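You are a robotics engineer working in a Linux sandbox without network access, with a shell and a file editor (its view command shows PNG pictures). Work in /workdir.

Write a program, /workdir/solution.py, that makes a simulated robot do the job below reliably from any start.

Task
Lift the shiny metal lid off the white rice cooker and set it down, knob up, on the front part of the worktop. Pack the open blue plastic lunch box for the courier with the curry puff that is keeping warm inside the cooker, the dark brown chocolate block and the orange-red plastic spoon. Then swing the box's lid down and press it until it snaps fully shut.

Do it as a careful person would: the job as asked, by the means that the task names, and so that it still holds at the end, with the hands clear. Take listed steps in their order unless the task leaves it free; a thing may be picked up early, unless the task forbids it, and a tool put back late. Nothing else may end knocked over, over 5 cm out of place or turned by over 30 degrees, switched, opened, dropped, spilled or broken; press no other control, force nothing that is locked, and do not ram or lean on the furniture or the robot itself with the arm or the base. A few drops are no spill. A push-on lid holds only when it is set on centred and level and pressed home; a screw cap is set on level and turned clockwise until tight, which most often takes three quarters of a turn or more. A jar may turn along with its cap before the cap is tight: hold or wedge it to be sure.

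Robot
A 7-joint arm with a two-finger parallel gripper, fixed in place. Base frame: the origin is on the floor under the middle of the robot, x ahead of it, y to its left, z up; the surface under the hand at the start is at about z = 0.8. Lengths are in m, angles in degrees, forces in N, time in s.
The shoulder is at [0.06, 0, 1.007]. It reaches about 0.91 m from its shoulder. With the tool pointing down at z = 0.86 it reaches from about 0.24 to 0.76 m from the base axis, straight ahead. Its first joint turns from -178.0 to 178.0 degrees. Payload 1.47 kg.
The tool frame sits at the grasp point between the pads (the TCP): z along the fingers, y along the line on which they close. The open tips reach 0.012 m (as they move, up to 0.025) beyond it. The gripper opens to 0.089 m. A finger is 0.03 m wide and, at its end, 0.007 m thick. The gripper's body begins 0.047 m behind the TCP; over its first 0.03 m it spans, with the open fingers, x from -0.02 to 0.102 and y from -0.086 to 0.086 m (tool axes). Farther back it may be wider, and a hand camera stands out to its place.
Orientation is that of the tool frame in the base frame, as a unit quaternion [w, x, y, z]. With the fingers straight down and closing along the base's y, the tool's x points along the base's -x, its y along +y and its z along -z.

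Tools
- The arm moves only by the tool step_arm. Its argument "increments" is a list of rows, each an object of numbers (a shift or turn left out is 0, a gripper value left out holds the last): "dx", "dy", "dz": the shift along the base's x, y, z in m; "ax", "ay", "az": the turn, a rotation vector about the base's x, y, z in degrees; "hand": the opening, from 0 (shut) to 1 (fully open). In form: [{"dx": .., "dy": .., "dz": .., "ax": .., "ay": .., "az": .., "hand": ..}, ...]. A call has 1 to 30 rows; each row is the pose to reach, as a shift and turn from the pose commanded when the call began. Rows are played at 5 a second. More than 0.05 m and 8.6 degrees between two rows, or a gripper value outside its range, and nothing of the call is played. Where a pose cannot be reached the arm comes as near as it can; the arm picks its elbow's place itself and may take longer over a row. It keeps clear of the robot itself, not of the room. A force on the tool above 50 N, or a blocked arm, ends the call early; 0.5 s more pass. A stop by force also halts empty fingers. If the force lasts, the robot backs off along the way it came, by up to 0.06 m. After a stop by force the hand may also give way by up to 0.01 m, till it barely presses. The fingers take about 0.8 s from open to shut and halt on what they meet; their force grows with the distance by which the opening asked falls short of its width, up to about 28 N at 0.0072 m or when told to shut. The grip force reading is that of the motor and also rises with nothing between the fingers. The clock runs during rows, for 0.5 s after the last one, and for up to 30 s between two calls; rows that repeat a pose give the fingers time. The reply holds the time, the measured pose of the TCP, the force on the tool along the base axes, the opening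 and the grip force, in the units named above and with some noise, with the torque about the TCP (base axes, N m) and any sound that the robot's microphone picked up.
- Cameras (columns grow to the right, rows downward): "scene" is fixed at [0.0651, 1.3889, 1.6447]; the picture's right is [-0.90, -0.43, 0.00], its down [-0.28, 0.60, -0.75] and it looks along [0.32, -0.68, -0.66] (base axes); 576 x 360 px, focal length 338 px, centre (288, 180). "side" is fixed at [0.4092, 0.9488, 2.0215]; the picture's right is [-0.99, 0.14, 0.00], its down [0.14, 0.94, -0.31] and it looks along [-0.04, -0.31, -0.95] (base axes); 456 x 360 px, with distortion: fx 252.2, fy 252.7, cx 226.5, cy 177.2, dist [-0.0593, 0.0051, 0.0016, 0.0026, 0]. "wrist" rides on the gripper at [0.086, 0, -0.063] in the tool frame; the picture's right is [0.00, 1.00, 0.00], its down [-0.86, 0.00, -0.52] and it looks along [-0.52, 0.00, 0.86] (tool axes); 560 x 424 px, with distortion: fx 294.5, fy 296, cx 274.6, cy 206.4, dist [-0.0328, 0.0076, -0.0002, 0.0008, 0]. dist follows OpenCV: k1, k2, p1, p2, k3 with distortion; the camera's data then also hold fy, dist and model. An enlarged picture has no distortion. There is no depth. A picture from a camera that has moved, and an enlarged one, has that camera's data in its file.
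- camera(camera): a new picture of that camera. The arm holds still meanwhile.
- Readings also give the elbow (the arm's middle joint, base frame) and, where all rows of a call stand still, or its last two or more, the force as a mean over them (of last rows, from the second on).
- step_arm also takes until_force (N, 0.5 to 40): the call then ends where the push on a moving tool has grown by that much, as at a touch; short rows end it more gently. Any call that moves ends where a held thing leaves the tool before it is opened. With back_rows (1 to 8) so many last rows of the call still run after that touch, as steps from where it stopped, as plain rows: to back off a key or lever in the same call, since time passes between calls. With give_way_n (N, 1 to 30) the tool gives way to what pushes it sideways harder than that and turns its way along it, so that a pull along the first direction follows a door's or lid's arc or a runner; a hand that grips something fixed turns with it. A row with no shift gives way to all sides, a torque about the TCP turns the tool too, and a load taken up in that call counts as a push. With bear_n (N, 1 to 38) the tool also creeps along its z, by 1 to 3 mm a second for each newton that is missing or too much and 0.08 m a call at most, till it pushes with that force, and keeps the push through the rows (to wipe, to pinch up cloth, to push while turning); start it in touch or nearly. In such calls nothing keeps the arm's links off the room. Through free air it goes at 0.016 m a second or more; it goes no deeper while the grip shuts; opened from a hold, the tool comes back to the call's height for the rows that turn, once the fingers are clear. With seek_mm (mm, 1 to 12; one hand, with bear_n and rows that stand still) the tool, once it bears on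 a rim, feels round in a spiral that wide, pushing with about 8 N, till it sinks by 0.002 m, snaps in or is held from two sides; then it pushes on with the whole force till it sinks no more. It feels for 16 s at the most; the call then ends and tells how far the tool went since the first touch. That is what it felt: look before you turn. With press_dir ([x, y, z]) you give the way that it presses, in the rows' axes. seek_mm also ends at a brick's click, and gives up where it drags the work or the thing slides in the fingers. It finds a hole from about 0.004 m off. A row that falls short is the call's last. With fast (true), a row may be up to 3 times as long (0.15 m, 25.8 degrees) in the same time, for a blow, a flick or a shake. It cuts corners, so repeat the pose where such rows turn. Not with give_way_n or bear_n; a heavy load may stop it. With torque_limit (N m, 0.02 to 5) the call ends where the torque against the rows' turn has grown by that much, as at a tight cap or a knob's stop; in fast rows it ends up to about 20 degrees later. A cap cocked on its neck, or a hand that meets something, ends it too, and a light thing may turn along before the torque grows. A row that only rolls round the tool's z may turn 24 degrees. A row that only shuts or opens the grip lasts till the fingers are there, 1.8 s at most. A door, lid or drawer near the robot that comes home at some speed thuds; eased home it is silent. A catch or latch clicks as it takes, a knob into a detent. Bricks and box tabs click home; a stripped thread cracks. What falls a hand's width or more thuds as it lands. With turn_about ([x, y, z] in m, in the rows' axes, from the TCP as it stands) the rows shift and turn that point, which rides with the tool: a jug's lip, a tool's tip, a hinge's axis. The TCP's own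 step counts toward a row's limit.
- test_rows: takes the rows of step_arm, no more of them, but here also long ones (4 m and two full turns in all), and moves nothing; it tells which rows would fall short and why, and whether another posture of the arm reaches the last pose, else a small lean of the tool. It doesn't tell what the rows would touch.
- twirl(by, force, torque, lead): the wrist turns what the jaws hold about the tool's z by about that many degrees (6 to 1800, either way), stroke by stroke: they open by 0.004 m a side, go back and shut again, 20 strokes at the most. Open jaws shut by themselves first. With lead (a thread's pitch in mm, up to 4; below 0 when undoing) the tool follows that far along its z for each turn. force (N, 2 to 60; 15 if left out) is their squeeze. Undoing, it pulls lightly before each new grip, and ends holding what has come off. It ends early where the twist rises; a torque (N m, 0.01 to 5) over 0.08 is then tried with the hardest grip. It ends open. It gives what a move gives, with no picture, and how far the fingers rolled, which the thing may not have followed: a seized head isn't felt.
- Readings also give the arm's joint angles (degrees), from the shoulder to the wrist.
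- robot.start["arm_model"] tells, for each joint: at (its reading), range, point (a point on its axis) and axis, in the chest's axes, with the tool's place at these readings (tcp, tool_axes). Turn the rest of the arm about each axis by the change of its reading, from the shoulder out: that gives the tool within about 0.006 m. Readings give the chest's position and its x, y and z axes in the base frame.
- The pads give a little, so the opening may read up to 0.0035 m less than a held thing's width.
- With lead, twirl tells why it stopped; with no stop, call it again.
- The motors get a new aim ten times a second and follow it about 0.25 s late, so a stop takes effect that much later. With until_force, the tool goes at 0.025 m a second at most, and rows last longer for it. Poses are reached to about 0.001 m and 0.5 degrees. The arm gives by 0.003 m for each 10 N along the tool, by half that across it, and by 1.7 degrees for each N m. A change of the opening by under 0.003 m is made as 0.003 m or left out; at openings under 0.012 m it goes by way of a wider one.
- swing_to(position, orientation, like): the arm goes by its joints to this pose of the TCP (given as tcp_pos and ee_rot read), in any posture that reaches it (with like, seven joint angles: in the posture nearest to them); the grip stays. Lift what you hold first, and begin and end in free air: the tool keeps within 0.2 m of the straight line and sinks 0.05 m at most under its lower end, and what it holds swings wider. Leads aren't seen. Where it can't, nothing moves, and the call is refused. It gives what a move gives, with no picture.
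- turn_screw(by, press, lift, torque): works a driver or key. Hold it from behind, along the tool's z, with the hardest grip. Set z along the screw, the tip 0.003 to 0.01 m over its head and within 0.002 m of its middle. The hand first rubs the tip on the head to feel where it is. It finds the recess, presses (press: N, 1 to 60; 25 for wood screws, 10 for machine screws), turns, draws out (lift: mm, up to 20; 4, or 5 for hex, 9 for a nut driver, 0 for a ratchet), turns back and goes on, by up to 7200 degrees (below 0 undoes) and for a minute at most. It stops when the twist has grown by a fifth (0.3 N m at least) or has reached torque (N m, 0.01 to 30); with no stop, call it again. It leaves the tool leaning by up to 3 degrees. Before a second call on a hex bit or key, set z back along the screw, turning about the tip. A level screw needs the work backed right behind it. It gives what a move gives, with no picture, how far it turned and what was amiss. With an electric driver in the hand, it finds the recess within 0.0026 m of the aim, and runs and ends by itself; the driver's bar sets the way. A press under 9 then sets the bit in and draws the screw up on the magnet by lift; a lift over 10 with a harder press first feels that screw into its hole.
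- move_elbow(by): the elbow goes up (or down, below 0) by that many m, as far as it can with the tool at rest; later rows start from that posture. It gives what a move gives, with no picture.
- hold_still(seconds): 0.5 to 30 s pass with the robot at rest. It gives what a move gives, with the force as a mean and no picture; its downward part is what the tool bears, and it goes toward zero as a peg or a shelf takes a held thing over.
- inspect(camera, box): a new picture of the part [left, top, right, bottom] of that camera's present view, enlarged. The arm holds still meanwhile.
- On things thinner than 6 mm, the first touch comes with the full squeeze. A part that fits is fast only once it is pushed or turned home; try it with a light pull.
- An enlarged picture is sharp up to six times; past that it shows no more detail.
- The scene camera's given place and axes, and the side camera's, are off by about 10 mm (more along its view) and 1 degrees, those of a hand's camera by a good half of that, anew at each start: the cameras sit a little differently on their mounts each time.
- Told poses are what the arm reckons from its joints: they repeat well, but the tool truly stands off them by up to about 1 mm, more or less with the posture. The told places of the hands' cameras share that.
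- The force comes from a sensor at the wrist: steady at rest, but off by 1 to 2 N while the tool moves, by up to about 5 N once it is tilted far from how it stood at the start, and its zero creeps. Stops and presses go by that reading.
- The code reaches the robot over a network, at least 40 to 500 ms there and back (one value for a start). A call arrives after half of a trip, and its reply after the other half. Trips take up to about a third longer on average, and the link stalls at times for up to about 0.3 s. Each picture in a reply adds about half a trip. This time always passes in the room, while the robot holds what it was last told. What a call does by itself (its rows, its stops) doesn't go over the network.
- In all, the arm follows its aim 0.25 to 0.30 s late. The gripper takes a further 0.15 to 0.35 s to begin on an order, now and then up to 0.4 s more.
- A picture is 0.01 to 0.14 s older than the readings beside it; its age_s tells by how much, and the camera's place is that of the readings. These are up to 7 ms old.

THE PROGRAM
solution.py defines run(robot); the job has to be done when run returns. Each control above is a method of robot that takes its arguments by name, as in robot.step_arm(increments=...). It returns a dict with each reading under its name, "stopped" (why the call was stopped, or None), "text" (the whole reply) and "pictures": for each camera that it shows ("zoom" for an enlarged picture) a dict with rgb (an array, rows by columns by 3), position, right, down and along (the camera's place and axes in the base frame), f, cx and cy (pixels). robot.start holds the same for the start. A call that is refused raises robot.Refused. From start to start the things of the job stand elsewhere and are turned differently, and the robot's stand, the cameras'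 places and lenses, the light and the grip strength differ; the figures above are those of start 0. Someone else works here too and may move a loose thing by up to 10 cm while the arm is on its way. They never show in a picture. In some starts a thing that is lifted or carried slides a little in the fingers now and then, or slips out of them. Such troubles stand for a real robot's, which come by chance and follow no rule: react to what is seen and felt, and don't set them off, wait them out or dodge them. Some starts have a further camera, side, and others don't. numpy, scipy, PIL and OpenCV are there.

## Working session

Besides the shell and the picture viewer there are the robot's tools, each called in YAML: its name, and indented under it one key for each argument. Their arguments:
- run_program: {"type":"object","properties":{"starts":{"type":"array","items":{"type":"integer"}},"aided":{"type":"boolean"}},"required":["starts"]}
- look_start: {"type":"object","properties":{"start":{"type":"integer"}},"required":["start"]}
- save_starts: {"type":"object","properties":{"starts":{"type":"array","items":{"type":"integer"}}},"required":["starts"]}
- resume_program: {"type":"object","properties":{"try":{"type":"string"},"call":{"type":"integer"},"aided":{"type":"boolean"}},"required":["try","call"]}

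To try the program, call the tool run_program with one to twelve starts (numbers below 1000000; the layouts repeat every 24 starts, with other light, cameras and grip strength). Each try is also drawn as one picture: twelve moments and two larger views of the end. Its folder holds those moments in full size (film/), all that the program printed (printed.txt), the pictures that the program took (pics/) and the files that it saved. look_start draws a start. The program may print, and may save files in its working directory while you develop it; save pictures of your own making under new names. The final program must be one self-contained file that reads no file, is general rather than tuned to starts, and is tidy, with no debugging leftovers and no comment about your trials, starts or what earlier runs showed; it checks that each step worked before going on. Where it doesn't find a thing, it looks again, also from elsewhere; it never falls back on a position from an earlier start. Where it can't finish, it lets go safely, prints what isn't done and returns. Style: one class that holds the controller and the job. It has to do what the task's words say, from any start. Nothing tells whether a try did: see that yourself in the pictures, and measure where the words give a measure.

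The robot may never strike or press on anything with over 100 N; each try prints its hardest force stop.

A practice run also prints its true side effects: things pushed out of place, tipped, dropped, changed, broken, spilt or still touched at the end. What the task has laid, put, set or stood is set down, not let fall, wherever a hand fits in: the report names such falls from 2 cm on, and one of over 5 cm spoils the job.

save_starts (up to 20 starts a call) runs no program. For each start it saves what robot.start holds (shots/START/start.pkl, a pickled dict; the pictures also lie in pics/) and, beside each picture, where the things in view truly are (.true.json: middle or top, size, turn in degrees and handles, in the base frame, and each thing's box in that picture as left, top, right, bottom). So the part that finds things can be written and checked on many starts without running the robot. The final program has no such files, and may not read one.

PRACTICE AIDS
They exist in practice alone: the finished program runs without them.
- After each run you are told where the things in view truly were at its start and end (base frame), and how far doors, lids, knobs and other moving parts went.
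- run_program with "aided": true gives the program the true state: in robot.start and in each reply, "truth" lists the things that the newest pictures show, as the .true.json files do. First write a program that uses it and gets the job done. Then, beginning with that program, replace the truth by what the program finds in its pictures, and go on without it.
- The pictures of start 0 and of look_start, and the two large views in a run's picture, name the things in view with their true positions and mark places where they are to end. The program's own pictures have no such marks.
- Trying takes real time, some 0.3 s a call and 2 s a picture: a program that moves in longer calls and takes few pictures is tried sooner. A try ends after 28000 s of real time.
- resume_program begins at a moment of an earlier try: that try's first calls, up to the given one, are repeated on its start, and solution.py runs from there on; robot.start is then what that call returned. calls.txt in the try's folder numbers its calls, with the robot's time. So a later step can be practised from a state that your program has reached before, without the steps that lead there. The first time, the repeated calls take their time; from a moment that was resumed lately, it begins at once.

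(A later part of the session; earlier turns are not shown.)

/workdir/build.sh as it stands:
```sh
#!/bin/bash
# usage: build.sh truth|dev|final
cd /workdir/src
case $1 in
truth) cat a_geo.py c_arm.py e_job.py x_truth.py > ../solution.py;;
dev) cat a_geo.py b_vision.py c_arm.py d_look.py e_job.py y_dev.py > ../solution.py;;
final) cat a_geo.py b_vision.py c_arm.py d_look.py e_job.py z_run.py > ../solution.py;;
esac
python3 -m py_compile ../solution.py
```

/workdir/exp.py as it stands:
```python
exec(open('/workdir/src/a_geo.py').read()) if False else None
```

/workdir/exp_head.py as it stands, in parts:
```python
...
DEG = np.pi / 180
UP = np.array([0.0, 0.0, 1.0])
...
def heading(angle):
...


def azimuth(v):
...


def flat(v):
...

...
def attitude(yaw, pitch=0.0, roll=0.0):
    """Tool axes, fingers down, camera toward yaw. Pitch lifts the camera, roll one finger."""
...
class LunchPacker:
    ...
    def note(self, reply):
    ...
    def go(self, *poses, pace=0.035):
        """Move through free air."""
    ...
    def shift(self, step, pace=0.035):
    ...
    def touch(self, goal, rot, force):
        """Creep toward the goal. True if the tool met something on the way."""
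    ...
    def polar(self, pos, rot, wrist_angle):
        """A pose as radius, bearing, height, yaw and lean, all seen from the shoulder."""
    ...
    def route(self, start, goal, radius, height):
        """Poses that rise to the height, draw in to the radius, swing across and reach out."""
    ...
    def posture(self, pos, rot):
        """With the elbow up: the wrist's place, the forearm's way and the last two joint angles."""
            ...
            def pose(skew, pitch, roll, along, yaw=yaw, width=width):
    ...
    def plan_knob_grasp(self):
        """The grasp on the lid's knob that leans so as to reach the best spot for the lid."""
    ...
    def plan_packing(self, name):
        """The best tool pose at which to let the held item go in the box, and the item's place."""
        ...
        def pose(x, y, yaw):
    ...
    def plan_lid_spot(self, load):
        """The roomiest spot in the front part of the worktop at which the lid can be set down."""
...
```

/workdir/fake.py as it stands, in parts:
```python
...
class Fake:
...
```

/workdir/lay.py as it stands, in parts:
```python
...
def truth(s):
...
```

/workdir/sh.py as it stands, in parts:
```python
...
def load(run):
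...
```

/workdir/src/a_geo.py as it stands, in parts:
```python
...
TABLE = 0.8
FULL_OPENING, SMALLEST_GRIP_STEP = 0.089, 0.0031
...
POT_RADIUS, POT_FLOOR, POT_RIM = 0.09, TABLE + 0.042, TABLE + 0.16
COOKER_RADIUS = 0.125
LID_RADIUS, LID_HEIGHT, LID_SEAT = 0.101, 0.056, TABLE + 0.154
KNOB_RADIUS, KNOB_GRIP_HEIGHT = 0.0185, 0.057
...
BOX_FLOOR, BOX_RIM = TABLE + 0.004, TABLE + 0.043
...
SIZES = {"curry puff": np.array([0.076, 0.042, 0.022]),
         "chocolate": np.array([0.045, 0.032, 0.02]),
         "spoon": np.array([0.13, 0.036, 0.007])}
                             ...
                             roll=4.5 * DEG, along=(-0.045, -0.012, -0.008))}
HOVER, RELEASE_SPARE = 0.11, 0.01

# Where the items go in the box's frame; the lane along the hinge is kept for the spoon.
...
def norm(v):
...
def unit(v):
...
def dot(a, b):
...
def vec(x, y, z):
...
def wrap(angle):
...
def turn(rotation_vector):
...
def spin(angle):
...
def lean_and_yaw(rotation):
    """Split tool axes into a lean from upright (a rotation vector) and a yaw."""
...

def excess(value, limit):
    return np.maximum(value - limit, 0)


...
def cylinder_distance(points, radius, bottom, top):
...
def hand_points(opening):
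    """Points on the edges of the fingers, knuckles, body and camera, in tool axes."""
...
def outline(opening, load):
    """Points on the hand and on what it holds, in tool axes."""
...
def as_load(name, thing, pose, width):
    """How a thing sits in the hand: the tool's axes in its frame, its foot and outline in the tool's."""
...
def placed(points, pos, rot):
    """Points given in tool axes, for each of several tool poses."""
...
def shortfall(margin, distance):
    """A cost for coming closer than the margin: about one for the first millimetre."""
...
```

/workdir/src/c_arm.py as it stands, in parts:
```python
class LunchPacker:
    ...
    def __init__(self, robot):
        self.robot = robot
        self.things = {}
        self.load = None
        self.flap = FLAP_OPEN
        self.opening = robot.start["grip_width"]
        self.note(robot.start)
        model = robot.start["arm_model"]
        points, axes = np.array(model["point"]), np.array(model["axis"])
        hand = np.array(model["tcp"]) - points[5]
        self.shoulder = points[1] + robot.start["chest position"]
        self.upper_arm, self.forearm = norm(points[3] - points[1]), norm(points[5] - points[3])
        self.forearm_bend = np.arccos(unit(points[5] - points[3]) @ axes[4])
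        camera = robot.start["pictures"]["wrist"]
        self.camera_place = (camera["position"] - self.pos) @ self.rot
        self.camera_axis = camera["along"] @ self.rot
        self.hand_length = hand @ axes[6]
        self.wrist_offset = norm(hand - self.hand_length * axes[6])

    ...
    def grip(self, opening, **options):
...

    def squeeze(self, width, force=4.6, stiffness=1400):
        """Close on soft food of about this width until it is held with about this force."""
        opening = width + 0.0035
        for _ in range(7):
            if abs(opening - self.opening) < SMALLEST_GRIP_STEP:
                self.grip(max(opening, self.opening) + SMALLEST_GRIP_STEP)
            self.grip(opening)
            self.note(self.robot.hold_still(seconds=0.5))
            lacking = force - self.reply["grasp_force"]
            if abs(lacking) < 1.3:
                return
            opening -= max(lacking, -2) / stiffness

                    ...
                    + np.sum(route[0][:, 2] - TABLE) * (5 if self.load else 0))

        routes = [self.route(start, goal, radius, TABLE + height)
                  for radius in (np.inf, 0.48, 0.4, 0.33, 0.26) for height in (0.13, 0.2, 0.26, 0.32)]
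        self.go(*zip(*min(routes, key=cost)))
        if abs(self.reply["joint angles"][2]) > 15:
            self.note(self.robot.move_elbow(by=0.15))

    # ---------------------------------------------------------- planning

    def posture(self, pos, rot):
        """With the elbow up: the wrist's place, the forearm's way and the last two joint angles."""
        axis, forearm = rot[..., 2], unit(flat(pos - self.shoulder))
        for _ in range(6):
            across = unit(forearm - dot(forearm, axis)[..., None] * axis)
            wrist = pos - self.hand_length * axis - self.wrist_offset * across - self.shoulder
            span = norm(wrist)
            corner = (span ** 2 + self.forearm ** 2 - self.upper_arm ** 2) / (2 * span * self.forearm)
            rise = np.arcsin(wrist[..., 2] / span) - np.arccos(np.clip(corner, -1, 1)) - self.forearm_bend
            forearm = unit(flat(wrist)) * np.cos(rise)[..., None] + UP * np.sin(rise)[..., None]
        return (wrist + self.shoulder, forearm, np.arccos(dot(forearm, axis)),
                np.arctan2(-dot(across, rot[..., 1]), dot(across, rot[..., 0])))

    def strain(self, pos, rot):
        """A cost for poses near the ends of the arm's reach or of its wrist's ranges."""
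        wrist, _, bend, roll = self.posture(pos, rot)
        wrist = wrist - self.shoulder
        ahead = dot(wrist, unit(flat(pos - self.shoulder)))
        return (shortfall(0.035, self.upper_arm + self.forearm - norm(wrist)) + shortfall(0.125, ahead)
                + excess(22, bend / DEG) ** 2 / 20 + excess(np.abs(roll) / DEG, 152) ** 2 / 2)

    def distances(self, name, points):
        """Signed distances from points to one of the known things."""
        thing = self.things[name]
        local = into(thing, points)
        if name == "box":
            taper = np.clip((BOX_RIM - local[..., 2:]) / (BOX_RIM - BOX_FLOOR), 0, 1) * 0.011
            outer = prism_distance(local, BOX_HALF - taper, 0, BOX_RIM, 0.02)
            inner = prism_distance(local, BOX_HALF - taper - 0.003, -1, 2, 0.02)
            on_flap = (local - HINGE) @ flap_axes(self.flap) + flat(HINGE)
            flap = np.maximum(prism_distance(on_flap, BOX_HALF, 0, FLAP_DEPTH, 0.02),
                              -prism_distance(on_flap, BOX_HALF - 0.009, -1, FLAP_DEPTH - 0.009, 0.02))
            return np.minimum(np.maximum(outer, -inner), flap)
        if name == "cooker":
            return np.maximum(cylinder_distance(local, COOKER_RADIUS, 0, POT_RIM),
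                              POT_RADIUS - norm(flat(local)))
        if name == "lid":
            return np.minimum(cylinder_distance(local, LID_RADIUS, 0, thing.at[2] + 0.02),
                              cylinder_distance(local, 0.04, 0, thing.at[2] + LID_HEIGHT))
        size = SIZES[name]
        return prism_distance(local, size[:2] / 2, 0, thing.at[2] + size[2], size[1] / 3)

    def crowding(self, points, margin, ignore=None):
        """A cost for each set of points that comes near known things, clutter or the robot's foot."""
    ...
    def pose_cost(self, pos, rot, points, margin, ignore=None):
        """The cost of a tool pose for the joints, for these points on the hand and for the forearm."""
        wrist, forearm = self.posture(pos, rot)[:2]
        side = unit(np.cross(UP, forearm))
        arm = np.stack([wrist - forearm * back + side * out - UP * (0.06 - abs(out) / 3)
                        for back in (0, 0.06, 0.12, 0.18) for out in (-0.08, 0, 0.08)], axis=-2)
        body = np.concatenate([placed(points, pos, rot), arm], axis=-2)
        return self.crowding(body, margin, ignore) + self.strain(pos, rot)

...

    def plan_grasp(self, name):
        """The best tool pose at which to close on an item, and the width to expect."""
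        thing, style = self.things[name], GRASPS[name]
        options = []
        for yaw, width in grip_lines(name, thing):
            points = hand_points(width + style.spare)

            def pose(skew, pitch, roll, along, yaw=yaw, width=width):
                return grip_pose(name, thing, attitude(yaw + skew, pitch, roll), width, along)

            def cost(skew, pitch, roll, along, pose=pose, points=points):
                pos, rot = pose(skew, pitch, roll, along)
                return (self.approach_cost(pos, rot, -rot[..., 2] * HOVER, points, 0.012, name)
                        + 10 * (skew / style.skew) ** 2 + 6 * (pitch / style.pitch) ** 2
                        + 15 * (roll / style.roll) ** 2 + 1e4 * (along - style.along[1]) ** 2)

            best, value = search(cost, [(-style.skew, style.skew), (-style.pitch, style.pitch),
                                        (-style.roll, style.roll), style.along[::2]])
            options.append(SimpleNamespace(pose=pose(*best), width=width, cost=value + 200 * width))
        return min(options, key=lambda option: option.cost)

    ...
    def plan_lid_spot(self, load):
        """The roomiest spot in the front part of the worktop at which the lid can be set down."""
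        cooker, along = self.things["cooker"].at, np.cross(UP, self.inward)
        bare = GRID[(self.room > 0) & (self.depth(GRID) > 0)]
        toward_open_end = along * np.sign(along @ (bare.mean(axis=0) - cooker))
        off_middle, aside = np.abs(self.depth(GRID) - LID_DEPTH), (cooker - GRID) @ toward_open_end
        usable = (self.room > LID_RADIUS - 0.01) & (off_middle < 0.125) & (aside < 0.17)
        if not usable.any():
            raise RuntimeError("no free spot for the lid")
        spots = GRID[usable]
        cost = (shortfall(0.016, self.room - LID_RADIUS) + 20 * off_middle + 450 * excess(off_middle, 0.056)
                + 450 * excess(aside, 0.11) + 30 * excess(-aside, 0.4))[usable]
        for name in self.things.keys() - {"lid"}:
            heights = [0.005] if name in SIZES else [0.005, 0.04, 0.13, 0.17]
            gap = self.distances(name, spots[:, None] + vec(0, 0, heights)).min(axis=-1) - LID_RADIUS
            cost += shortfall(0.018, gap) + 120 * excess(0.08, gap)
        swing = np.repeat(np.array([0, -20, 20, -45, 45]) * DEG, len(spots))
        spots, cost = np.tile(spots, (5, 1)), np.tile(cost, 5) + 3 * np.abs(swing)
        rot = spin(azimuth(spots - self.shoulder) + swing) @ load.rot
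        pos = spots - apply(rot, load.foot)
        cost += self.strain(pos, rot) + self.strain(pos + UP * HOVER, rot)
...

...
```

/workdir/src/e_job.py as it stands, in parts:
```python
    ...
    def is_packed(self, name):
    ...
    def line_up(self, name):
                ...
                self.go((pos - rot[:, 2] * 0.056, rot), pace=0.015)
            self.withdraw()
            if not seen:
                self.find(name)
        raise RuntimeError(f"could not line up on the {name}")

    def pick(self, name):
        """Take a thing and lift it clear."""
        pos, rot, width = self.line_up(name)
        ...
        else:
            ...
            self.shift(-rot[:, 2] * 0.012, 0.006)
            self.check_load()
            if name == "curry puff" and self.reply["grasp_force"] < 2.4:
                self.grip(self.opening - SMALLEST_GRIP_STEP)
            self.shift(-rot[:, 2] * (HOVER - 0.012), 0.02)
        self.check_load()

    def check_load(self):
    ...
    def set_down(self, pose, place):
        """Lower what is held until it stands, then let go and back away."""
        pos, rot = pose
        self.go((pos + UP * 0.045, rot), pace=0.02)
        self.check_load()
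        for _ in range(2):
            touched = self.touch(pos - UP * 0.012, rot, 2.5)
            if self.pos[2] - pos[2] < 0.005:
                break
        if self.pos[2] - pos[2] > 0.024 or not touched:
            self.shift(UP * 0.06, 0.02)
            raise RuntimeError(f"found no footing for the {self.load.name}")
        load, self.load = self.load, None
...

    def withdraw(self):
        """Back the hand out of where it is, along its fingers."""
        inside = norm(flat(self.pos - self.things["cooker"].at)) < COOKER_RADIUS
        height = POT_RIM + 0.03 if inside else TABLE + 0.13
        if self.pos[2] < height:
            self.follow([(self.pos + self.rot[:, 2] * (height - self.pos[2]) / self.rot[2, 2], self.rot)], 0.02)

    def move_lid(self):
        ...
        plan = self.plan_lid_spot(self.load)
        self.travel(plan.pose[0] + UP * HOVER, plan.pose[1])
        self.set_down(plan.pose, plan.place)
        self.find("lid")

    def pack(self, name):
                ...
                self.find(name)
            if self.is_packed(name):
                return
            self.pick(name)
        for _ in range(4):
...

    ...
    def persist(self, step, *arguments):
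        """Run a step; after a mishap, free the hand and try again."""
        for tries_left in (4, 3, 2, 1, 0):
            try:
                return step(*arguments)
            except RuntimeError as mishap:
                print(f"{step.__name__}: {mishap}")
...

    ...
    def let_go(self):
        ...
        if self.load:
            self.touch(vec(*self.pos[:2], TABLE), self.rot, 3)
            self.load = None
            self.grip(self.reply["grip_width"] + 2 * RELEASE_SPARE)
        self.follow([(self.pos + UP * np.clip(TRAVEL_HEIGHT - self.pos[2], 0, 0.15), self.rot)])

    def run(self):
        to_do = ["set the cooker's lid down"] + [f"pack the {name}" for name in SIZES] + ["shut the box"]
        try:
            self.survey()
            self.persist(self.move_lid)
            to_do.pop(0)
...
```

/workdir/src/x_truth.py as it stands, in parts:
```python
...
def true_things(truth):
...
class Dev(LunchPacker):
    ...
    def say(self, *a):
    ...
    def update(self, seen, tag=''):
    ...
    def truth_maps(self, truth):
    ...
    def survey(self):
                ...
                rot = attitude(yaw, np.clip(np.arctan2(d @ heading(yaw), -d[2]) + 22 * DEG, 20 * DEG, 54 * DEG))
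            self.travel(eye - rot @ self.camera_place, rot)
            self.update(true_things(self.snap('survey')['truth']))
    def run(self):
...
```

```bash
cd /workdir; cat > exp1.py <<'E'

class X(LunchPacker):
    def sw(s, pos, rot, crude=False):
        wrist, forearm, bend, roll = s.posture(pos, rot)
        out = wrist - s.shoulder
        like = [azimuth(out) / DEG, 0, 0, 100, 0, bend / DEG, roll / DEG]
        t = s.reply['clock']
        try:
            s.note(s.robot.swing_to(position=pos.tolist(), orientation=np.roll(Rotation.from_matrix(rot).as_quat(), 1).tolist(), like=[float(v) for v in like]))
        except s.robot.Refused as e:
            print('refused', e); return
        print(np.round(like), s.reply['joint angles'], round(s.reply['clock'] - t, 1), np.round(s.pos - pos, 4), round(Rotation.from_matrix(s.rot @ rot.T).magnitude() / DEG, 2), s.reply['stopped'])

def run(robot):
    x = X(robot); print(x.reply['joint angles'])
    b = azimuth(x.pos - x.shoulder)
    def P(r, bb, z, yaw, pitch=0, roll=0):
        return flat(x.shoulder) + heading(bb * DEG) * r + UP * z, attitude((bb + yaw) * DEG, pitch * DEG, roll * DEG)
    x.sw(*P(.33, 10, 1.2, 0, 26)); print(x.reply['text'])
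    x.sw(*P(.33, 10, 1.2, 70, 40))
    x.sw(*P(.33, 10, 1.2, -70, 40))
    x.sw(*P(.5, 30, 1.1, 0, 0))
    x.sw(*P(.5, 30, 1.1, 140, 0))
    x.sw(*P(.5, 30, 1.1, -140, 10, 10))
    x.sw(*P(.3, 30, 1.05, -140, 0, 0))
    x.sw(*P(.3, 0, 1.05, 0, 0, 0))
    x.go(*zip(*x.route(x.polar(x.pos, x.rot, 0), x.polar(*P(.6, 50, 1.05, 0), 0), 1, 1.05))); print(x.reply['joint angles'])
    x.sw(x.pos, x.rot)
    x.go(*zip(*x.route(x.polar(x.pos, x.rot, 0), x.polar(*P(.4, 10, 1.05, 120), -2), 1, 1.05))); print(x.reply['joint angles'])
    x.sw(x.pos, x.rot)
E
cat exp_head.py exp1.py > solution.py
```

```text
(no output)
```

run_program:
  starts: [65]
  aided: true

```text
start 65: the program ran to its end; ended at 42 s after 14 calls; force stops 0; side effects: none; picture: runs/019_start65/film.png
truly, at the start (base frame, m): rice cooker lid middle [0.732, -0.315, 0.982], turned 180.0 degrees; worktop top [0.764, 0.127, 0.8], turned 135.0 degrees; lunch box top [0.517, 0.013, 0.804], turned -103.0 degrees; chocolate block middle [0.71, -0.034, 0.81], turned 164.0 degrees; soup spoon middle [0.723, 0.135, 0.803], turned -82.0 degrees; lunch box lid middle [0.626, -0.012, 0.91], turned to 105.0 degrees (shut 0.0, open 105.0); mixer whisk middle [0.457, -0.387, 1.078], turned to -0.0 degrees (shut 0.0, open 360.0); lunch box middle [0.517, 0.013, 0.821], turned -103.0 degrees; cook lever middle [0.732, -0.185, 0.871], turned to -0.0 degrees (shut 0.0, open 16.0)
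truly, at the end (base frame, m): rice cooker lid middle [0.732, -0.315, 0.982], turned 180.0 degrees; worktop top [0.764, 0.127, 0.8], turned 135.0 degrees; lunch box top [0.517, 0.013, 0.804], turned -103.0 degrees; chocolate block middle [0.71, -0.034, 0.81], turned 164.0 degrees; soup spoon middle [0.723, 0.135, 0.803], turned -82.0 degrees; lunch box lid middle [0.626, -0.012, 0.91], turned to 105.0 degrees (shut 0.0, open 105.0); lunch box middle [0.517, 0.013, 0.821], turned -103.0 degrees; cook lever middle [0.732, -0.185, 0.871], turned to -0.0 degrees (shut 0.0, open 16.0)
truly, parts that move: lunch box lid turns from 0 (shut) to 105 (open) degrees: 105 at the start, 105 to 105 on the way, 105 at the end; mixer whisk turns from 0 (shut) to 360 (open) degrees: -0 at the start, -0 to -0 on the way, -0 at the end; cook lever turns from 0 (shut) to 16 (open) degrees: -0 at the start, -0 to -0 on the way, -0 at the end
[-116.1, -42.2, 57.3, 83.2, 39.2, 116.7, 133.0]
[ 10.   0.   0. 100.   0.  74.  -0.] [9.8, -44.9, 0.1, 124.8, 0.3, 74.2, -0.3] 3.4 [ 0.0004  0.0002 -0.0005] 0.2 None
clock: 3.4
tcp_pos: [0.3854, 0.0577, 1.1995]
ee_rot: [-0.021, 0.971, 0.086, 0.224]
force: [0.2, 0.0, -0.4]
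ft_torque: [0.02, 0.0, 0.01]
grip_width: 0.0887
grasp_force: 0.1
joint angles: [9.8, -44.9, 0.1, 124.8, 0.3, 74.2, -0.3]
elbow: [-0.1069, -0.0291, 1.2519]
chest position: [0.0, 0.0002, 1.007]
chest axes: [[1.0, 0.0, -0.0001], [0.0, 1.0, 0.0], [0.0001, 0.0, 1.0]]
[-20.   0.   0. 100.   0. 100. -95.] [13.4, -32.8, -21.2, 116.3, 28.8, 90.8, -83.7] 2.5 [ 0.     -0.0002  0.    ] 0.29 None
[ 40.   0.   0. 100.   0. 100.  95.] [17.6, -30.9, 14.3, 115.7, -32.8, 93.5, 87.7] 4.1 [ 0.0005 -0.0001  0.0003] 0.22 None
[ 30.   0.   0. 100.   0.  86.  -0.] [26.7, 4.8, 3.6, 89.5, -0.3, 85.7, 0.4] 2.5 [-0.0001  0.0004 -0.0004] 0.09 None
[  30.    0.    0.  100.    0.   86. -140.] [21.2, 4.9, 9.3, 89.4, -0.5, 85.8, -139.3] 3.5 [-0.      0.0001  0.    ] 0.33 None
[ 37.   0.   0. 100.   0.  89. 148.] [43.4, 6.8, -7.4, 87.6, -12.8, 88.7, 147.7] 6.4 [-0.0001  0.0002 -0.0001] 0.19 None
[ 30.   0.   0. 100.   0.  81. 140.] [24.0, -35.5, 4.5, 134.8, 2.5, 80.5, 137.1] 1.7 [-0.     -0.0001  0.    ] 0.26 None
[  0.   0.   0. 100.   0.  81.  -0.] [0.2, -35.1, -0.2, 134.6, 0.1, 80.7, 0.1] 3.5 [0.0003 0.0004 0.    ] 0.34 None
[33.3, 28.0, 24.8, 68.0, -11.5, 86.4, 6.3]
[ 50.   0.   0. 100.   0.  86.  -0.] [49.1, 26.4, 1.3, 68.0, -0.5, 85.8, 0.2] 1.2 [0.     0.0001 0.0004] 0.16 None
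[23.1, -15.4, -11.4, 118.9, -3.3, 76.5, -117.1]
[  10.    0.    0.  100.    0.   76. -120.] [23.1, -15.4, -11.4, 118.9, -3.3, 76.5, -117.1] 0.9 [-0.0001  0.      0.    ] 0.0 None
```

```bash
cd /workdir
python3 - <<'E'
from lay import truth
import json
seen={}
for s in (0,2,4,5,8,12,16):
    for k,t in truth(s).items():
        if s==0 or k not in seen:
            seen[k]=1; print(s,k,{a:b for a,b in t.items() if a in('centre','top','size','yaw','foot_top_z')})
E
python3 -c "
import pickle;st=pickle.load(open('/workdir/shots/0/start.pkl','rb'));print(st['arm_model'])"
```

```text
0 rice cooker lid {'centre': [0.69, 0.295, 0.982], 'size': [0.202, 0.202, 0.056], 'yaw': -135.0, 'foot_top_z': [0.954, 1.01]}
0 worktop_top {'top': [0.4, 0.63, 0.8], 'size': [0.32, 1.1], 'yaw': 180.0}
0 lunch box_top {'top': [0.315, 0.314, 0.804], 'size': [0.182, 0.11], 'yaw': -126.0}
0 chocolate block {'centre': [0.273, 0.489, 0.81], 'size': [0.045, 0.032, 0.02], 'yaw': -83.0, 'foot_top_z': [0.8, 0.82]}
0 soup spoon {'centre': [0.311, 0.701, 0.803], 'size': [0.13, 0.036, 0.007], 'yaw': -48.0, 'foot_top_z': [0.8, 0.807]}
0 lunch box lid {'centre': [0.405, 0.248, 0.91]}
0 lunch box {'centre': [0.315, 0.314, 0.821], 'size': [0.21, 0.138, 0.043], 'yaw': -126.0, 'foot_top_z': [0.8, 0.843]}
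0 cook lever {'centre': [0.598, 0.387, 0.871]}
0 canister lid {'centre': [0.735, 0.49, 1.045], 'size': [0.092, 0.154, 0.009], 'yaw': 180.0, 'foot_top_z': [1.04, 1.049]}
0 mixer whisk {'centre': [0.547, 0.05, 1.078]}
0 rice cooker pot {'centre': [0.69, 0.295, 0.899], 'size': [0.188, 0.188, 0.122], 'yaw': -135.0, 'foot_top_z': [0.838, 0.96]}
0 rice cooker {'centre': [0.687, 0.298, 0.875], 'size': [0.256, 0.225, 0.15], 'yaw': -135.0, 'foot_top_z': [0.8, 0.95]}
{'at': [53.47, 5.64, -0.04, 82.03, -0.02, 92.33, -126.5], 'range': [[-175.0, 175.0], [-116.0, 118.0], [-175.0, 175.0], [-3.0, 181.0], [-175.0, 175.0], [-95.0, 178.0], [-175.0, 175.0]], 'point': [[0.06, 0.0, 0.0], [0.06, 0.0, 0.0], [0.0771, 0.0231, 0.2916], [0.1083, 0.0651, 0.2864], [0.3102, 0.3374, 0.3778], [0.3102, 0.3374, 0.3778], [0.3555, 0.3985, 0.2808]], 'axis': [[0.0, 0.0, 1.0], [-0.8036, 0.5952, 0.0], [0.0585, 0.079, 0.9952], [-0.8032, 0.5957, -0.0001], [0.5952, 0.8025, 0.0406], [-0.8032, 0.5957, -0.0004], [0.0003, -0.0003, -1.0]], 'slides': [False, False, False, False, False, False, False], 'tcp': [0.3556, 0.3984, 0.131], 'tool_axes': [[-1.0, 0.0011, -0.0003], [0.0011, 1.0, -0.0003], [0.0003, -0.0003, -1.0]]}
```

```bash
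cd /workdir; cp -r src src_v1; python3 - <<'E'
import re
p='src/c_arm.py'; s=open(p).read()
def sub(a,b,cnt=1):
    global s
    assert a in s, a
    s=s.replace(a,b,cnt)
sub('''        self.forearm_bend = np.arccos(unit(points[5] - points[3]) @ axes[4])
''','''        self.upper_arm_bend = np.arccos(unit(points[3] - points[1]) @ axes[2])
        self.forearm_bend = np.arccos(unit(points[5] - points[3]) @ axes[4])
''')
i=s.index('    def squeeze('); j=s.index('    # ---------------------------------------------------------- planning')
s=s[:i]+'''    def squeeze(self, width, force=6.1, stiffness=1400):
        """Close on soft food of about this width until it is held with about this force."""
        opening = width
        for _ in range(7):
            if abs(opening - self.opening) < SMALLEST_GRIP_STEP:
                self.grip(max(opening, self.opening) + SMALLEST_GRIP_STEP)
            self.grip(opening)
            self.note(self.robot.hold_still(seconds=0.5))
            lacking = force - self.reply["grasp_force"]
            opening -= max(lacking, -2) / stiffness
            if abs(lacking) < 0.9 or opening < width - 0.014:
                return

    def swing(self, pos, rot):
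        """Go to a pose by the joints and arrive with the elbow up."""
        quaternion = np.roll(Rotation.from_matrix(rot).as_quat(), 1)
        self.note(self.robot.swing_to(position=pos.tolist(), orientation=quaternion.tolist(),
                                      like=(self.posture(pos, rot).joints / DEG).tolist()))
        if self.reply["stopped"]:
            raise RuntimeError(self.reply["stopped"])

    def polar(self, pos, rot, wrist_angle):
        """A pose as radius, bearing, yaw and lean, all seen from the shoulder."""
        out = flat(pos - self.shoulder)
        lean, yaw = lean_and_yaw(spin(-azimuth(out)) @ rot)
        return np.array([norm(out), azimuth(out), wrap(yaw + wrist_angle) - wrist_angle, lean[0], lean[1]])

    def travel(self, pos, rot):
        """Go to a pose by the clearest route, and a low one if the hand carries something."""
        start = self.polar(self.pos, self.rot, self.reply["joint angles"][6] * DEG)
        goal = self.polar(pos, rot, self.posture(pos, rot).joints[6])
        radii = [np.inf] + [radius for radius in (0.5, 0.42, 0.34, 0.28) if radius < max(start[0], goal[0]) - 0.03]
        poses = min((self.plan_route(start, goal, radius, pos[2]) for radius in radii),
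                    key=lambda route: route.cost).poses
        legs = np.array_split(np.arange(len(poses)), len(poses) // 16 + 1)
        for leg in legs:
            self.go(*(poses[k] for k in leg))
            if abs(self.reply["joint angles"][2]) > (10 if leg is legs[-1] and not self.load else 28):
                self.swing(*poses[leg[-1]])

'''+s[j:]
i=s.index('    def posture('); j=s.index('    def distances(')
s=s[:i]+'''    def posture(self, pos, rot):
        """With the elbow up: the wrist's place, the forearm's way and the joint angles."""
        axis, forearm = rot[..., 2], unit(flat(pos - self.shoulder))
        for _ in range(6):
            across = unit(forearm - dot(forearm, axis)[..., None] * axis)
            wrist = pos - self.hand_length * axis - self.wrist_offset * across - self.shoulder
            span = norm(wrist)
            slope = np.arcsin(wrist[..., 2] / span)
            rise = slope - corner_angle(span, self.forearm, self.upper_arm) - self.forearm_bend
            forearm = unit(flat(wrist)) * np.cos(rise)[..., None] + UP * np.sin(rise)[..., None]
        stoop = np.pi / 2 - slope - corner_angle(span, self.upper_arm, self.forearm) - self.upper_arm_bend
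        left = unit(np.cross(UP, forearm))
        joints = [azimuth(wrist), stoop, 0 * stoop, np.pi / 2 - rise - stoop,
                  np.arctan2(dot(axis, left), dot(axis, np.cross(left, forearm))), np.arccos(dot(forearm, axis)),
                  np.arctan2(-dot(across, rot[..., 1]), dot(across, rot[..., 0]))]
        return SimpleNamespace(wrist=wrist + self.shoulder, forearm=forearm, joints=np.array(joints))

    def strain(self, pos, rot):
        """A cost for poses near the ends of the arm's reach or of its wrist's ranges."""
        arm = self.posture(pos, rot)
        wrist, (bend, roll) = arm.wrist - self.shoulder, arm.joints[5:] / DEG
        ahead = dot(wrist, unit(flat(pos - self.shoulder)))
        return (shortfall(0.035, self.upper_arm + self.forearm - norm(wrist)) + shortfall(0.125, ahead)
                + excess(22, bend) ** 2 / 20 + excess(np.abs(roll), 152) ** 2 / 2)

'''+s[j:]
sub('''            return np.maximum(cylinder_distance(local, COOKER_RADIUS, 0, POT_RIM),
                              POT_RADIUS - norm(flat(local)))''','''            body = np.minimum(cylinder_distance(local, COOKER_RADIUS, 0, POT_RIM),
                              cylinder_distance(local, LEVER_REACH, 0, LEVER_TOP))
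            return np.maximum(body, np.minimum(POT_RADIUS - norm(flat(local)), local[..., 2] - POT_FLOOR + 0.02))''')
sub('''        wrist, forearm = self.posture(pos, rot)[:2]
        side = unit(np.cross(UP, forearm))
        arm = np.stack([wrist - forearm * back + side * out - UP * (0.06 - abs(out) / 3)
                        for back in (0, 0.06, 0.12, 0.18) for out in (-0.08, 0, 0.08)], axis=-2)
        body = np.concatenate([placed(points, pos, rot), arm], axis=-2)
''','''        arm = self.posture(pos, rot)
        side = unit(np.cross(UP, arm.forearm))
        underside = np.stack([arm.wrist - arm.forearm * back + side * out - UP * (0.06 - abs(out) / 3)
                              for back in (0, 0.06, 0.12, 0.18) for out in (-0.08, 0, 0.08)], axis=-2)
        body = np.concatenate([placed(points, pos, rot), underside], axis=-2)
''')
sub('''    def plan_grasp(self''','''    def plan_route(self, start, goal, radius, end_height):
        """Poses that draw in to the radius, swing across and reach out, no higher than they must."""
        corners = [start] + [np.r_[min(end[0], radius), end[1:]] for end in (start, goal)] + [goal]
        states = [start]
        for a, b in zip(corners, corners[1:]):
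            lengths = np.abs(b - a) * [1, max(a[0], b[0]), 0.23, 0.25, 0.25]
            length = max(norm(lengths[:2]), norm(lengths[2:]) + 0.23 * abs(b[1] - a[1]))
            states += list(np.linspace(a, b, int(np.ceil(length / 0.026 - 0.02)) + 1)[1:])
        reach, bearing, yaw, lean_x, lean_y = np.array(states + [goal]).T
        rot = spin(bearing) @ turn(vec(lean_x, lean_y, 0)) @ attitude(yaw)
        heights = np.sort(np.r_[self.pos[2], end_height, TABLE + np.geomspace(0.085, 0.42, 22)])
        pos = flat(self.shoulder) + (heading(bearing) * reach[:, None])[:, None] + UP * heights[:, None]
        rots = np.broadcast_to(rot[:, None], pos.shape + (3,))
        points = outline(self.reply["grip_width"], self.load)
        cost = self.pose_cost(pos, rots, hand_points(self.reply["grip_width"]), 0.026) + 0.3
        lowest = placed(points, pos, rots)[..., 2].min(axis=-1)
        if self.load:
            cost += self.crowding(placed(self.load.points, pos, rots), 0.014)
            cost += shortfall(BOX_RIM + 0.012, lowest) + 40 * (lowest - TABLE)
        else:
            cost += 60 * excess(TABLE + 0.1, lowest)
        levels, total = cheapest_profile(cost, heights, *np.searchsorted(heights, [self.pos[2], end_height]))
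        poses = [(pos[k, level], rot[k]) for k, level in enumerate(levels)]
        return SimpleNamespace(poses=poses + [(vec(*pos[-1, 0, :2], end_height), rot[-1])], cost=total)

    def plan_grasp(self''')
sub('''        for name in self.things.keys() - {"lid"}:
            heights = [0.005] if name in SIZES else [0.005, 0.04, 0.13, 0.17]
            gap = self.distances(name, spots[:, None] + vec(0, 0, heights)).min(axis=-1) - LID_RADIUS
            cost += shortfall(0.018, gap) + 120 * excess(0.08, gap)
''','''        gaps = [norm(flat(spots - cooker)) - COOKER_RADIUS]
        for name in self.things.keys() - {"lid", "cooker"}:
            heights = [0.005, 0.04, 0.13, 0.17] if name == "box" else [0.005]
            gaps.append(self.distances(name, spots[:, None] + vec(0, 0, heights)).min(axis=-1))
        for gap in gaps:
            cost += shortfall(0.018, gap - LID_RADIUS) + 120 * excess(0.08, gap - LID_RADIUS)
''')
open(p,'w').write(s)

p='src/a_geo.py'; s=open(p).read()
sub("COOKER_RADIUS = 0.125\n","COOKER_RADIUS, LEVER_REACH, LEVER_TOP = 0.125, 0.145, TABLE + 0.09\n")
sub('''def excess(''','''def corner_angle(a, b, opposite):
    """The angle between two sides of a triangle."""
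    return np.arccos(np.clip((a ** 2 + b ** 2 - opposite ** 2) / (2 * a * b), -1, 1))


def excess(''')
s+='''

def cheapest_profile(cost, heights, first, last):
    """The level at which to pass each station, given a cost for each station and level, and its total."""
    totals, choices = np.where(np.arange(len(heights)) == first, 0, np.inf), []
    for column in cost:
        climb = np.r_[0, np.cumsum((column[1:] + column[:-1]) / 2 * np.diff(heights) / 0.026)]
        options = totals[:, None] + np.abs(climb - climb[:, None]) + column
        choices.append(options.argmin(axis=0))
        totals = options.min(axis=0)
    levels = [last]
    for choice in choices[::-1]:
        levels.insert(0, choice[levels[0]])
    return np.maximum(levels[:-1], levels[1:]), totals[last]
'''
open(p,'w').write(s)
E
grep -n "posture(" src/*.py
```

```text
src/c_arm.py:89:                                      like=(self.posture(pos, rot).joints / DEG).tolist()))
src/c_arm.py:102:        goal = self.polar(pos, rot, self.posture(pos, rot).joints[6])
src/c_arm.py:114:    def posture(self, pos, rot):
src/c_arm.py:133:        arm = self.posture(pos, rot)
src/c_arm.py:175:        arm = self.posture(pos, rot)
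src/x_truth.py:92:        s = self.polar(pos, rot, self.posture(pos, rot)[3])
```

```bash
cd /workdir; python3 - <<'E'
p='src/e_job.py'; s=open(p).read()
def sub(a,b,cnt=1):
    global s
    assert a in s, a
    s=s.replace(a,b,cnt)
sub('"""Take a thing and lift it clear."""','"""Take a thing and lift it off its footing."""')
sub('''            self.check_load()
            if name == "curry puff" and self.reply["grasp_force"] < 2.4:
                self.grip(self.opening - SMALLEST_GRIP_STEP)
            self.shift(-rot[:, 2] * (HOVER - 0.012), 0.02)
''','''            if name == "curry puff" and 1 < self.reply["grasp_force"] < 3:
                self.grip(self.opening - SMALLEST_GRIP_STEP)
''')
sub('''        self.go((pos + UP * 0.045, rot), pace=0.02)
        self.check_load()
        for _ in range(2):
            touched = self.touch(pos - UP * 0.012, rot, 2.5)
''','''        self.go((pos + UP * CARRY_HEIGHT, rot), pace=0.02)
        for _ in range(2):
            touched = self.touch(pos - UP * 0.012, rot, 2.5)
            self.check_load()
''')
sub('''            self.shift(UP * 0.06, 0.02)
            raise RuntimeError(f"found no''','''            self.go((pos + UP * CARRY_HEIGHT, rot), pace=0.02)
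            raise RuntimeError(f"found no''')
sub('''        height = POT_RIM + 0.03 if inside else TABLE + 0.13
''','''        height = POT_RIM + 0.03 if inside else TABLE + (0.085 if self.load else 0.13)
''')
sub('''        self.travel(plan.pose[0] + UP * HOVER, plan.pose[1])
        self.set_down(plan.pose, plan.place)
''','''        self.travel(plan.pose[0] + UP * CARRY_HEIGHT, plan.pose[1])
        self.set_down(plan.pose, plan.place)
''')
sub('''            if self.is_packed(name):
                return
''','''            if self.is_packed(name) and self.plan_grasp(name).cost > NO_ROOM:
                return
''')
sub('''            self.travel(plan.pose[0] + UP * HOVER, plan.pose[1])
            self.check_load()
''','''            self.withdraw()
            self.travel(plan.pose[0] + UP * CARRY_HEIGHT, plan.pose[1])
            self.check_load()
''')
sub('''        for tries_left in (4, 3, 2, 1, 0):
            try:
                return step(*arguments)
            except RuntimeError as mishap:''','''        for tries_left in reversed(range(8)):
            try:
                return step(*arguments)
            except (RuntimeError, self.robot.Refused) as mishap:''')
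sub('''            self.touch(vec(*self.pos[:2], TABLE), self.rot, 3)
            self.load = None
            self.grip(self.reply["grip_width"] + 2 * RELEASE_SPARE)
''','''            self.touch(self.pos + self.rot[:, 2] * (TABLE - self.pos[2]) / self.rot[2, 2], self.rot, 3)
            self.load = None
            self.grip(self.reply["grip_width"] + RELEASE_SPARE)
        self.withdraw()
''')
sub("            self.survey()\n","            self.persist(self.survey)\n")
sub('''        inside = norm(flat(self.pos - self.things["cooker"].at)) < COOKER_RADIUS
''','''        inside = "cooker" in self.things and norm(flat(self.pos - self.things["cooker"].at)) < COOKER_RADIUS
''')
open(p,'w').write(s)
p='src/a_geo.py'; s=open(p).read()
sub("HOVER, RELEASE_SPARE = 0.11, 0.01\n","HOVER, CARRY_HEIGHT, RELEASE_SPARE = 0.11, 0.057, 0.01\n\n# A grasp that costs more than this has no room for the fingers.\nNO_ROOM = 70\n")
open(p,'w').write(s)
p='src/x_truth.py'; s=open(p).read()
sub("self.posture(pos, rot)[3]","self.posture(pos, rot).joints[6]")
sub("            self.travel(eye - rot @ self.camera_place, rot)\n","            self.swing(eye - rot @ self.camera_place, rot)\n")
sub('''    def run(self):
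        try: super().run()''','''    def travel(self, pos, rot):
        t = time.process_time(); super().travel(pos, rot); self.say(f'TRAVEL {time.process_time() - t:.1f}s', self.load and self.load.name)
    def run(self):
        try: super().run()''')
open(p,'w').write(s)
E
./build.sh truth; cat > t_route.py <<'E'
import sys
sys.argv=sys.argv[:1]+sys.argv[1:]
N=list(map(int,sys.argv[1:])); sys.argv=sys.argv[:1]
exec(open('fake.py').read())
for n in N:
    f=Fake(n); d=Dev(f); d.log=open('/dev/null','w')
    d.update(true_things(f.T)); d.truth_maps(f.T)
    if 'cooker' not in d.things: d.things['cooker']=SimpleNamespace(at=d.things['lid'].at,yaw=0.)
    d.things['curry puff']=SimpleNamespace(at=vec(*d.things['lid'].at[:2],POT_FLOOR),yaw=azimuth(d.inward))
    out=[]
    def go(*poses,pace=0):
        out.extend(poses); d.pos,d.rot=poses[-1]; d.reply=dict(d.reply,**{'joint angles':d.posture(d.pos,d.rot).joints/DEG})
    d.go=go; d.follow=lambda poses,*a,**k: go(*poses)
    for name in ['lid']+list(SIZES):
        p=d.plan_knob_grasp() if name=='lid' else d.plan_grasp(name); 
        d.reply=dict(d.reply,grip_width=.06); out.clear(); d.travel(p.pose[0]-p.pose[1][:,2]*HOVER,p.pose[1]); print(n,'to',name,len(out),[int((q[0][2]-TABLE)*100) for q in out])
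        d.load=as_load(name,d.things.pop(name),p.pose,p.width); go(p.pose); d.reply['grip_width']=p.width
        if name=='lid': go((d.pos+UP*.067-d.inward*.16,d.rot)); q=d.plan_lid_spot(d.load)
        else: q=d.plan_packing(name); d.withdraw()
        out.clear(); t=time.process_time(); d.travel(q.pose[0]+UP*CARRY_HEIGHT,q.pose[1])
        print(n,'with',name,f'{time.process_time()-t:.1f}s',len(out),[int((placed(d.load.points,*x)[:,2].min()-TABLE)*100) for x in out])
        d.things[name]=q.place; d.load=None; go((d.pos+UP*.04,d.rot))
E
python3 t_route.py 0 5 10 & python3 t_route.py 2 17 > /tmp/o2; wait; cat /tmp/o2; nproc
```

```text
0 to lid 35 [33, 33, 33, 33, 33, 33, 33, 33, 33, 33, 33, 33, 33, 33, 33, 33, 33, 33, 33, 33, 30, 30, 30, 30, 30, 30, 30, 30, 30, 30, 30, 30, 30, 30, 30]
0 with lid 1.1s 24 [22, 20, 20, 19, 19, 19, 19, 19, 18, 18, 18, 16, 16, 17, 17, 17, 15, 15, 14, 6, 6, 5, 5, 5]
0 to curry puff 33 [15, 15, 15, 15, 15, 16, 17, 24, 24, 24, 24, 24, 24, 24, 24, 24, 24, 24, 24, 24, 24, 24, 24, 24, 24, 24, 24, 26, 26, 26, 22, 19, 17]
0 with curry puff 0.7s 18 [18, 19, 19, 19, 19, 19, 19, 19, 19, 19, 19, 19, 18, 12, 11, 6, 6, 6]
0 to chocolate 28 [13, 13, 13, 13, 13, 13, 13, 13, 13, 13, 13, 13, 13, 13, 13, 13, 13, 13, 13, 13, 13, 13, 13, 13, 13, 13, 13, 13]
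0 with chocolate 0.6s 22 [5, 5, 5, 6, 6, 7, 7, 7, 7, 7, 7, 7, 7, 7, 7, 7, 7, 7, 7, 7, 7, 6]
0 to spoon 21 [12, 12, 12, 12, 12, 12, 12, 12, 12, 12, 12, 12, 12, 12, 12, 12, 12, 12, 12, 12, 12]
0 with spoon 0.7s 20 [5, 5, 5, 5, 5, 5, 5, 5, 5, 5, 6, 6, 6, 6, 6, 6, 6, 6, 6, 6]
5 to lid 32 [36, 36, 36, 36, 36, 36, 36, 36, 36, 36, 36, 36, 36, 36, 36, 36, 36, 36, 36, 36, 36, 36, 36, 36, 36, 36, 30, 30, 30, 30, 30, 30]
5 with lid 1.1s 32 [22, 20, 20, 20, 20, 20, 20, 20, 20, 16, 13, 13, 13, 13, 13, 13, 13, 13, 13, 13, 13, 13, 13, 12, 12, 11, 8, 7, 5, 5, 5, 5]
5 to curry puff 38 [15, 15, 16, 21, 21, 21, 21, 21, 22, 22, 22, 22, 24, 24, 24, 24, 24, 24, 24, 24, 24, 24, 24, 24, 24, 24, 24, 24, 24, 24, 24, 24, 21, 21, 21, 21, 17, 17]
5 with curry puff 0.5s 19 [18, 19, 19, 19, 19, 19, 19, 19, 19, 19, 19, 19, 15, 13, 12, 6, 7, 7, 6]
5 to chocolate 12 [12, 12, 12, 12, 12, 12, 12, 12, 13, 13, 13, 13]
5 with chocolate 0.5s 20 [5, 5, 5, 6, 6, 7, 7, 7, 7, 7, 7, 7, 7, 7, 7, 7, 7, 7, 6, 6]
5 to spoon 31 [12, 12, 12, 12, 12, 12, 12, 12, 12, 12, 12, 12, 12, 12, 12, 12, 12, 12, 12, 12, 12, 12, 12, 12, 12, 13, 13, 13, 13, 13, 13]
5 with spoon 0.9s 20 [6, 6, 6, 6, 6, 6, 6, 6, 6, 7, 7, 7, 7, 7, 7, 7, 6, 6, 6, 6]
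10 to lid 48 [39, 39, 39, 39, 39, 39, 36, 36, 36, 36, 36, 36, 36, 36, 36, 36, 36, 36, 36, 36, 36, 36, 36, 36, 36, 36, 36, 36, 36, 36, 36, 30, 30, 30, 30, 30, 30, 30, 30, 30, 30, 30, 30, 30, 30, 30, 30, 30]
10 with lid 1.1s 21 [22, 20, 20, 18, 18, 18, 17, 17, 17, 16, 10, 5, 5, 5, 5, 6, 6, 6, 6, 5, 5]
10 to curry puff 34 [15, 15, 15, 15, 15, 15, 15, 15, 15, 15, 15, 15, 15, 15, 15, 16, 18, 21, 24, 24, 24, 24, 24, 24, 24, 24, 24, 21, 21, 21, 21, 21, 17, 17]
10 with curry puff 0.7s 16 [18, 19, 19, 19, 19, 19, 19, 19, 19, 19, 18, 13, 12, 7, 7, 6]
10 to chocolate 11 [12, 12, 12, 12, 12, 12, 12, 12, 12, 13, 13]
10 with chocolate 0.3s 14 [5, 5, 7, 7, 7, 7, 7, 7, 7, 7, 7, 7, 7, 6]
10 to spoon 25 [12, 12, 12, 12, 12, 12, 12, 12, 12, 12, 12, 12, 12, 12, 12, 12, 13, 13, 13, 13, 13, 13, 13, 13, 13]
10 with spoon 0.8s 26 [5, 5, 5, 5, 5, 5, 5, 5, 5, 5, 5, 5, 5, 5, 6, 7, 7, 7, 7, 7, 6, 6, 6, 6, 6, 6]
2 to lid 35 [38, 38, 38, 36, 36, 36, 36, 36, 36, 36, 36, 36, 36, 36, 36, 36, 36, 36, 36, 36, 36, 36, 36, 36, 36, 36, 36, 36, 36, 30, 30, 30, 30, 30, 30]
2 with lid 1.1s 33 [22, 20, 20, 20, 20, 20, 20, 20, 20, 20, 20, 20, 20, 20, 18, 13, 13, 13, 13, 13, 13, 13, 13, 13, 12, 12, 11, 8, 7, 5, 5, 5, 5]
2 to curry puff 37 [15, 15, 17, 21, 21, 21, 21, 21, 22, 22, 22, 22, 22, 22, 22, 22, 22, 22, 22, 24, 24, 24, 24, 24, 24, 24, 24, 24, 24, 24, 24, 26, 26, 26, 22, 19, 17]
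2 with curry puff 0.7s 19 [18, 19, 19, 19, 19, 19, 19, 19, 19, 19, 19, 19, 19, 19, 16, 12, 6, 6, 6]
2 to chocolate 12 [13, 18, 21, 22, 22, 22, 22, 21, 21, 18, 13, 13]
2 with chocolate 0.5s 15 [11, 18, 19, 19, 19, 19, 19, 19, 18, 13, 10, 6, 6, 6, 6]
2 to spoon 23 [13, 13, 13, 13, 13, 13, 13, 13, 13, 13, 13, 13, 13, 13, 13, 13, 13, 13, 13, 13, 13, 13, 13]
2 with spoon 0.6s 15 [6, 6, 6, 6, 7, 7, 7, 7, 7, 7, 6, 6, 6, 6, 6]
17 to lid 32 [39, 39, 39, 39, 39, 39, 39, 39, 39, 39, 39, 39, 39, 39, 39, 39, 39, 39, 39, 39, 39, 39, 39, 39, 39, 39, 39, 39, 30, 30, 30, 30]
17 with lid 0.8s 25 [22, 20, 20, 20, 20, 20, 18, 13, 8, 8, 8, 7, 7, 7, 7, 6, 6, 5, 5, 6, 6, 6, 5, 5, 5]
17 to curry puff 24 [15, 15, 15, 15, 15, 15, 15, 18, 19, 19, 19, 19, 19, 19, 19, 21, 21, 21, 21, 21, 21, 21, 17, 17]
17 with curry puff 1.1s 32 [18, 18, 18, 18, 18, 18, 18, 16, 9, 6, 6, 6, 6, 6, 6, 8, 9, 9, 9, 9, 9, 9, 8, 6, 6, 6, 6, 6, 6, 6, 6, 6]
17 to chocolate 19 [13, 16, 16, 21, 24, 24, 24, 24, 24, 24, 24, 22, 22, 22, 22, 21, 13, 13, 13]
17 with chocolate 0.8s 15 [11, 18, 19, 19, 19, 19, 19, 19, 19, 19, 11, 11, 6, 6, 6]
17 to spoon 15 [12, 12, 12, 15, 18, 21, 22, 22, 22, 22, 22, 22, 21, 18, 13]
17 with spoon 0.6s 14 [12, 20, 20, 20, 20, 20, 20, 12, 7, 7, 6, 6, 6, 6]
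2
```

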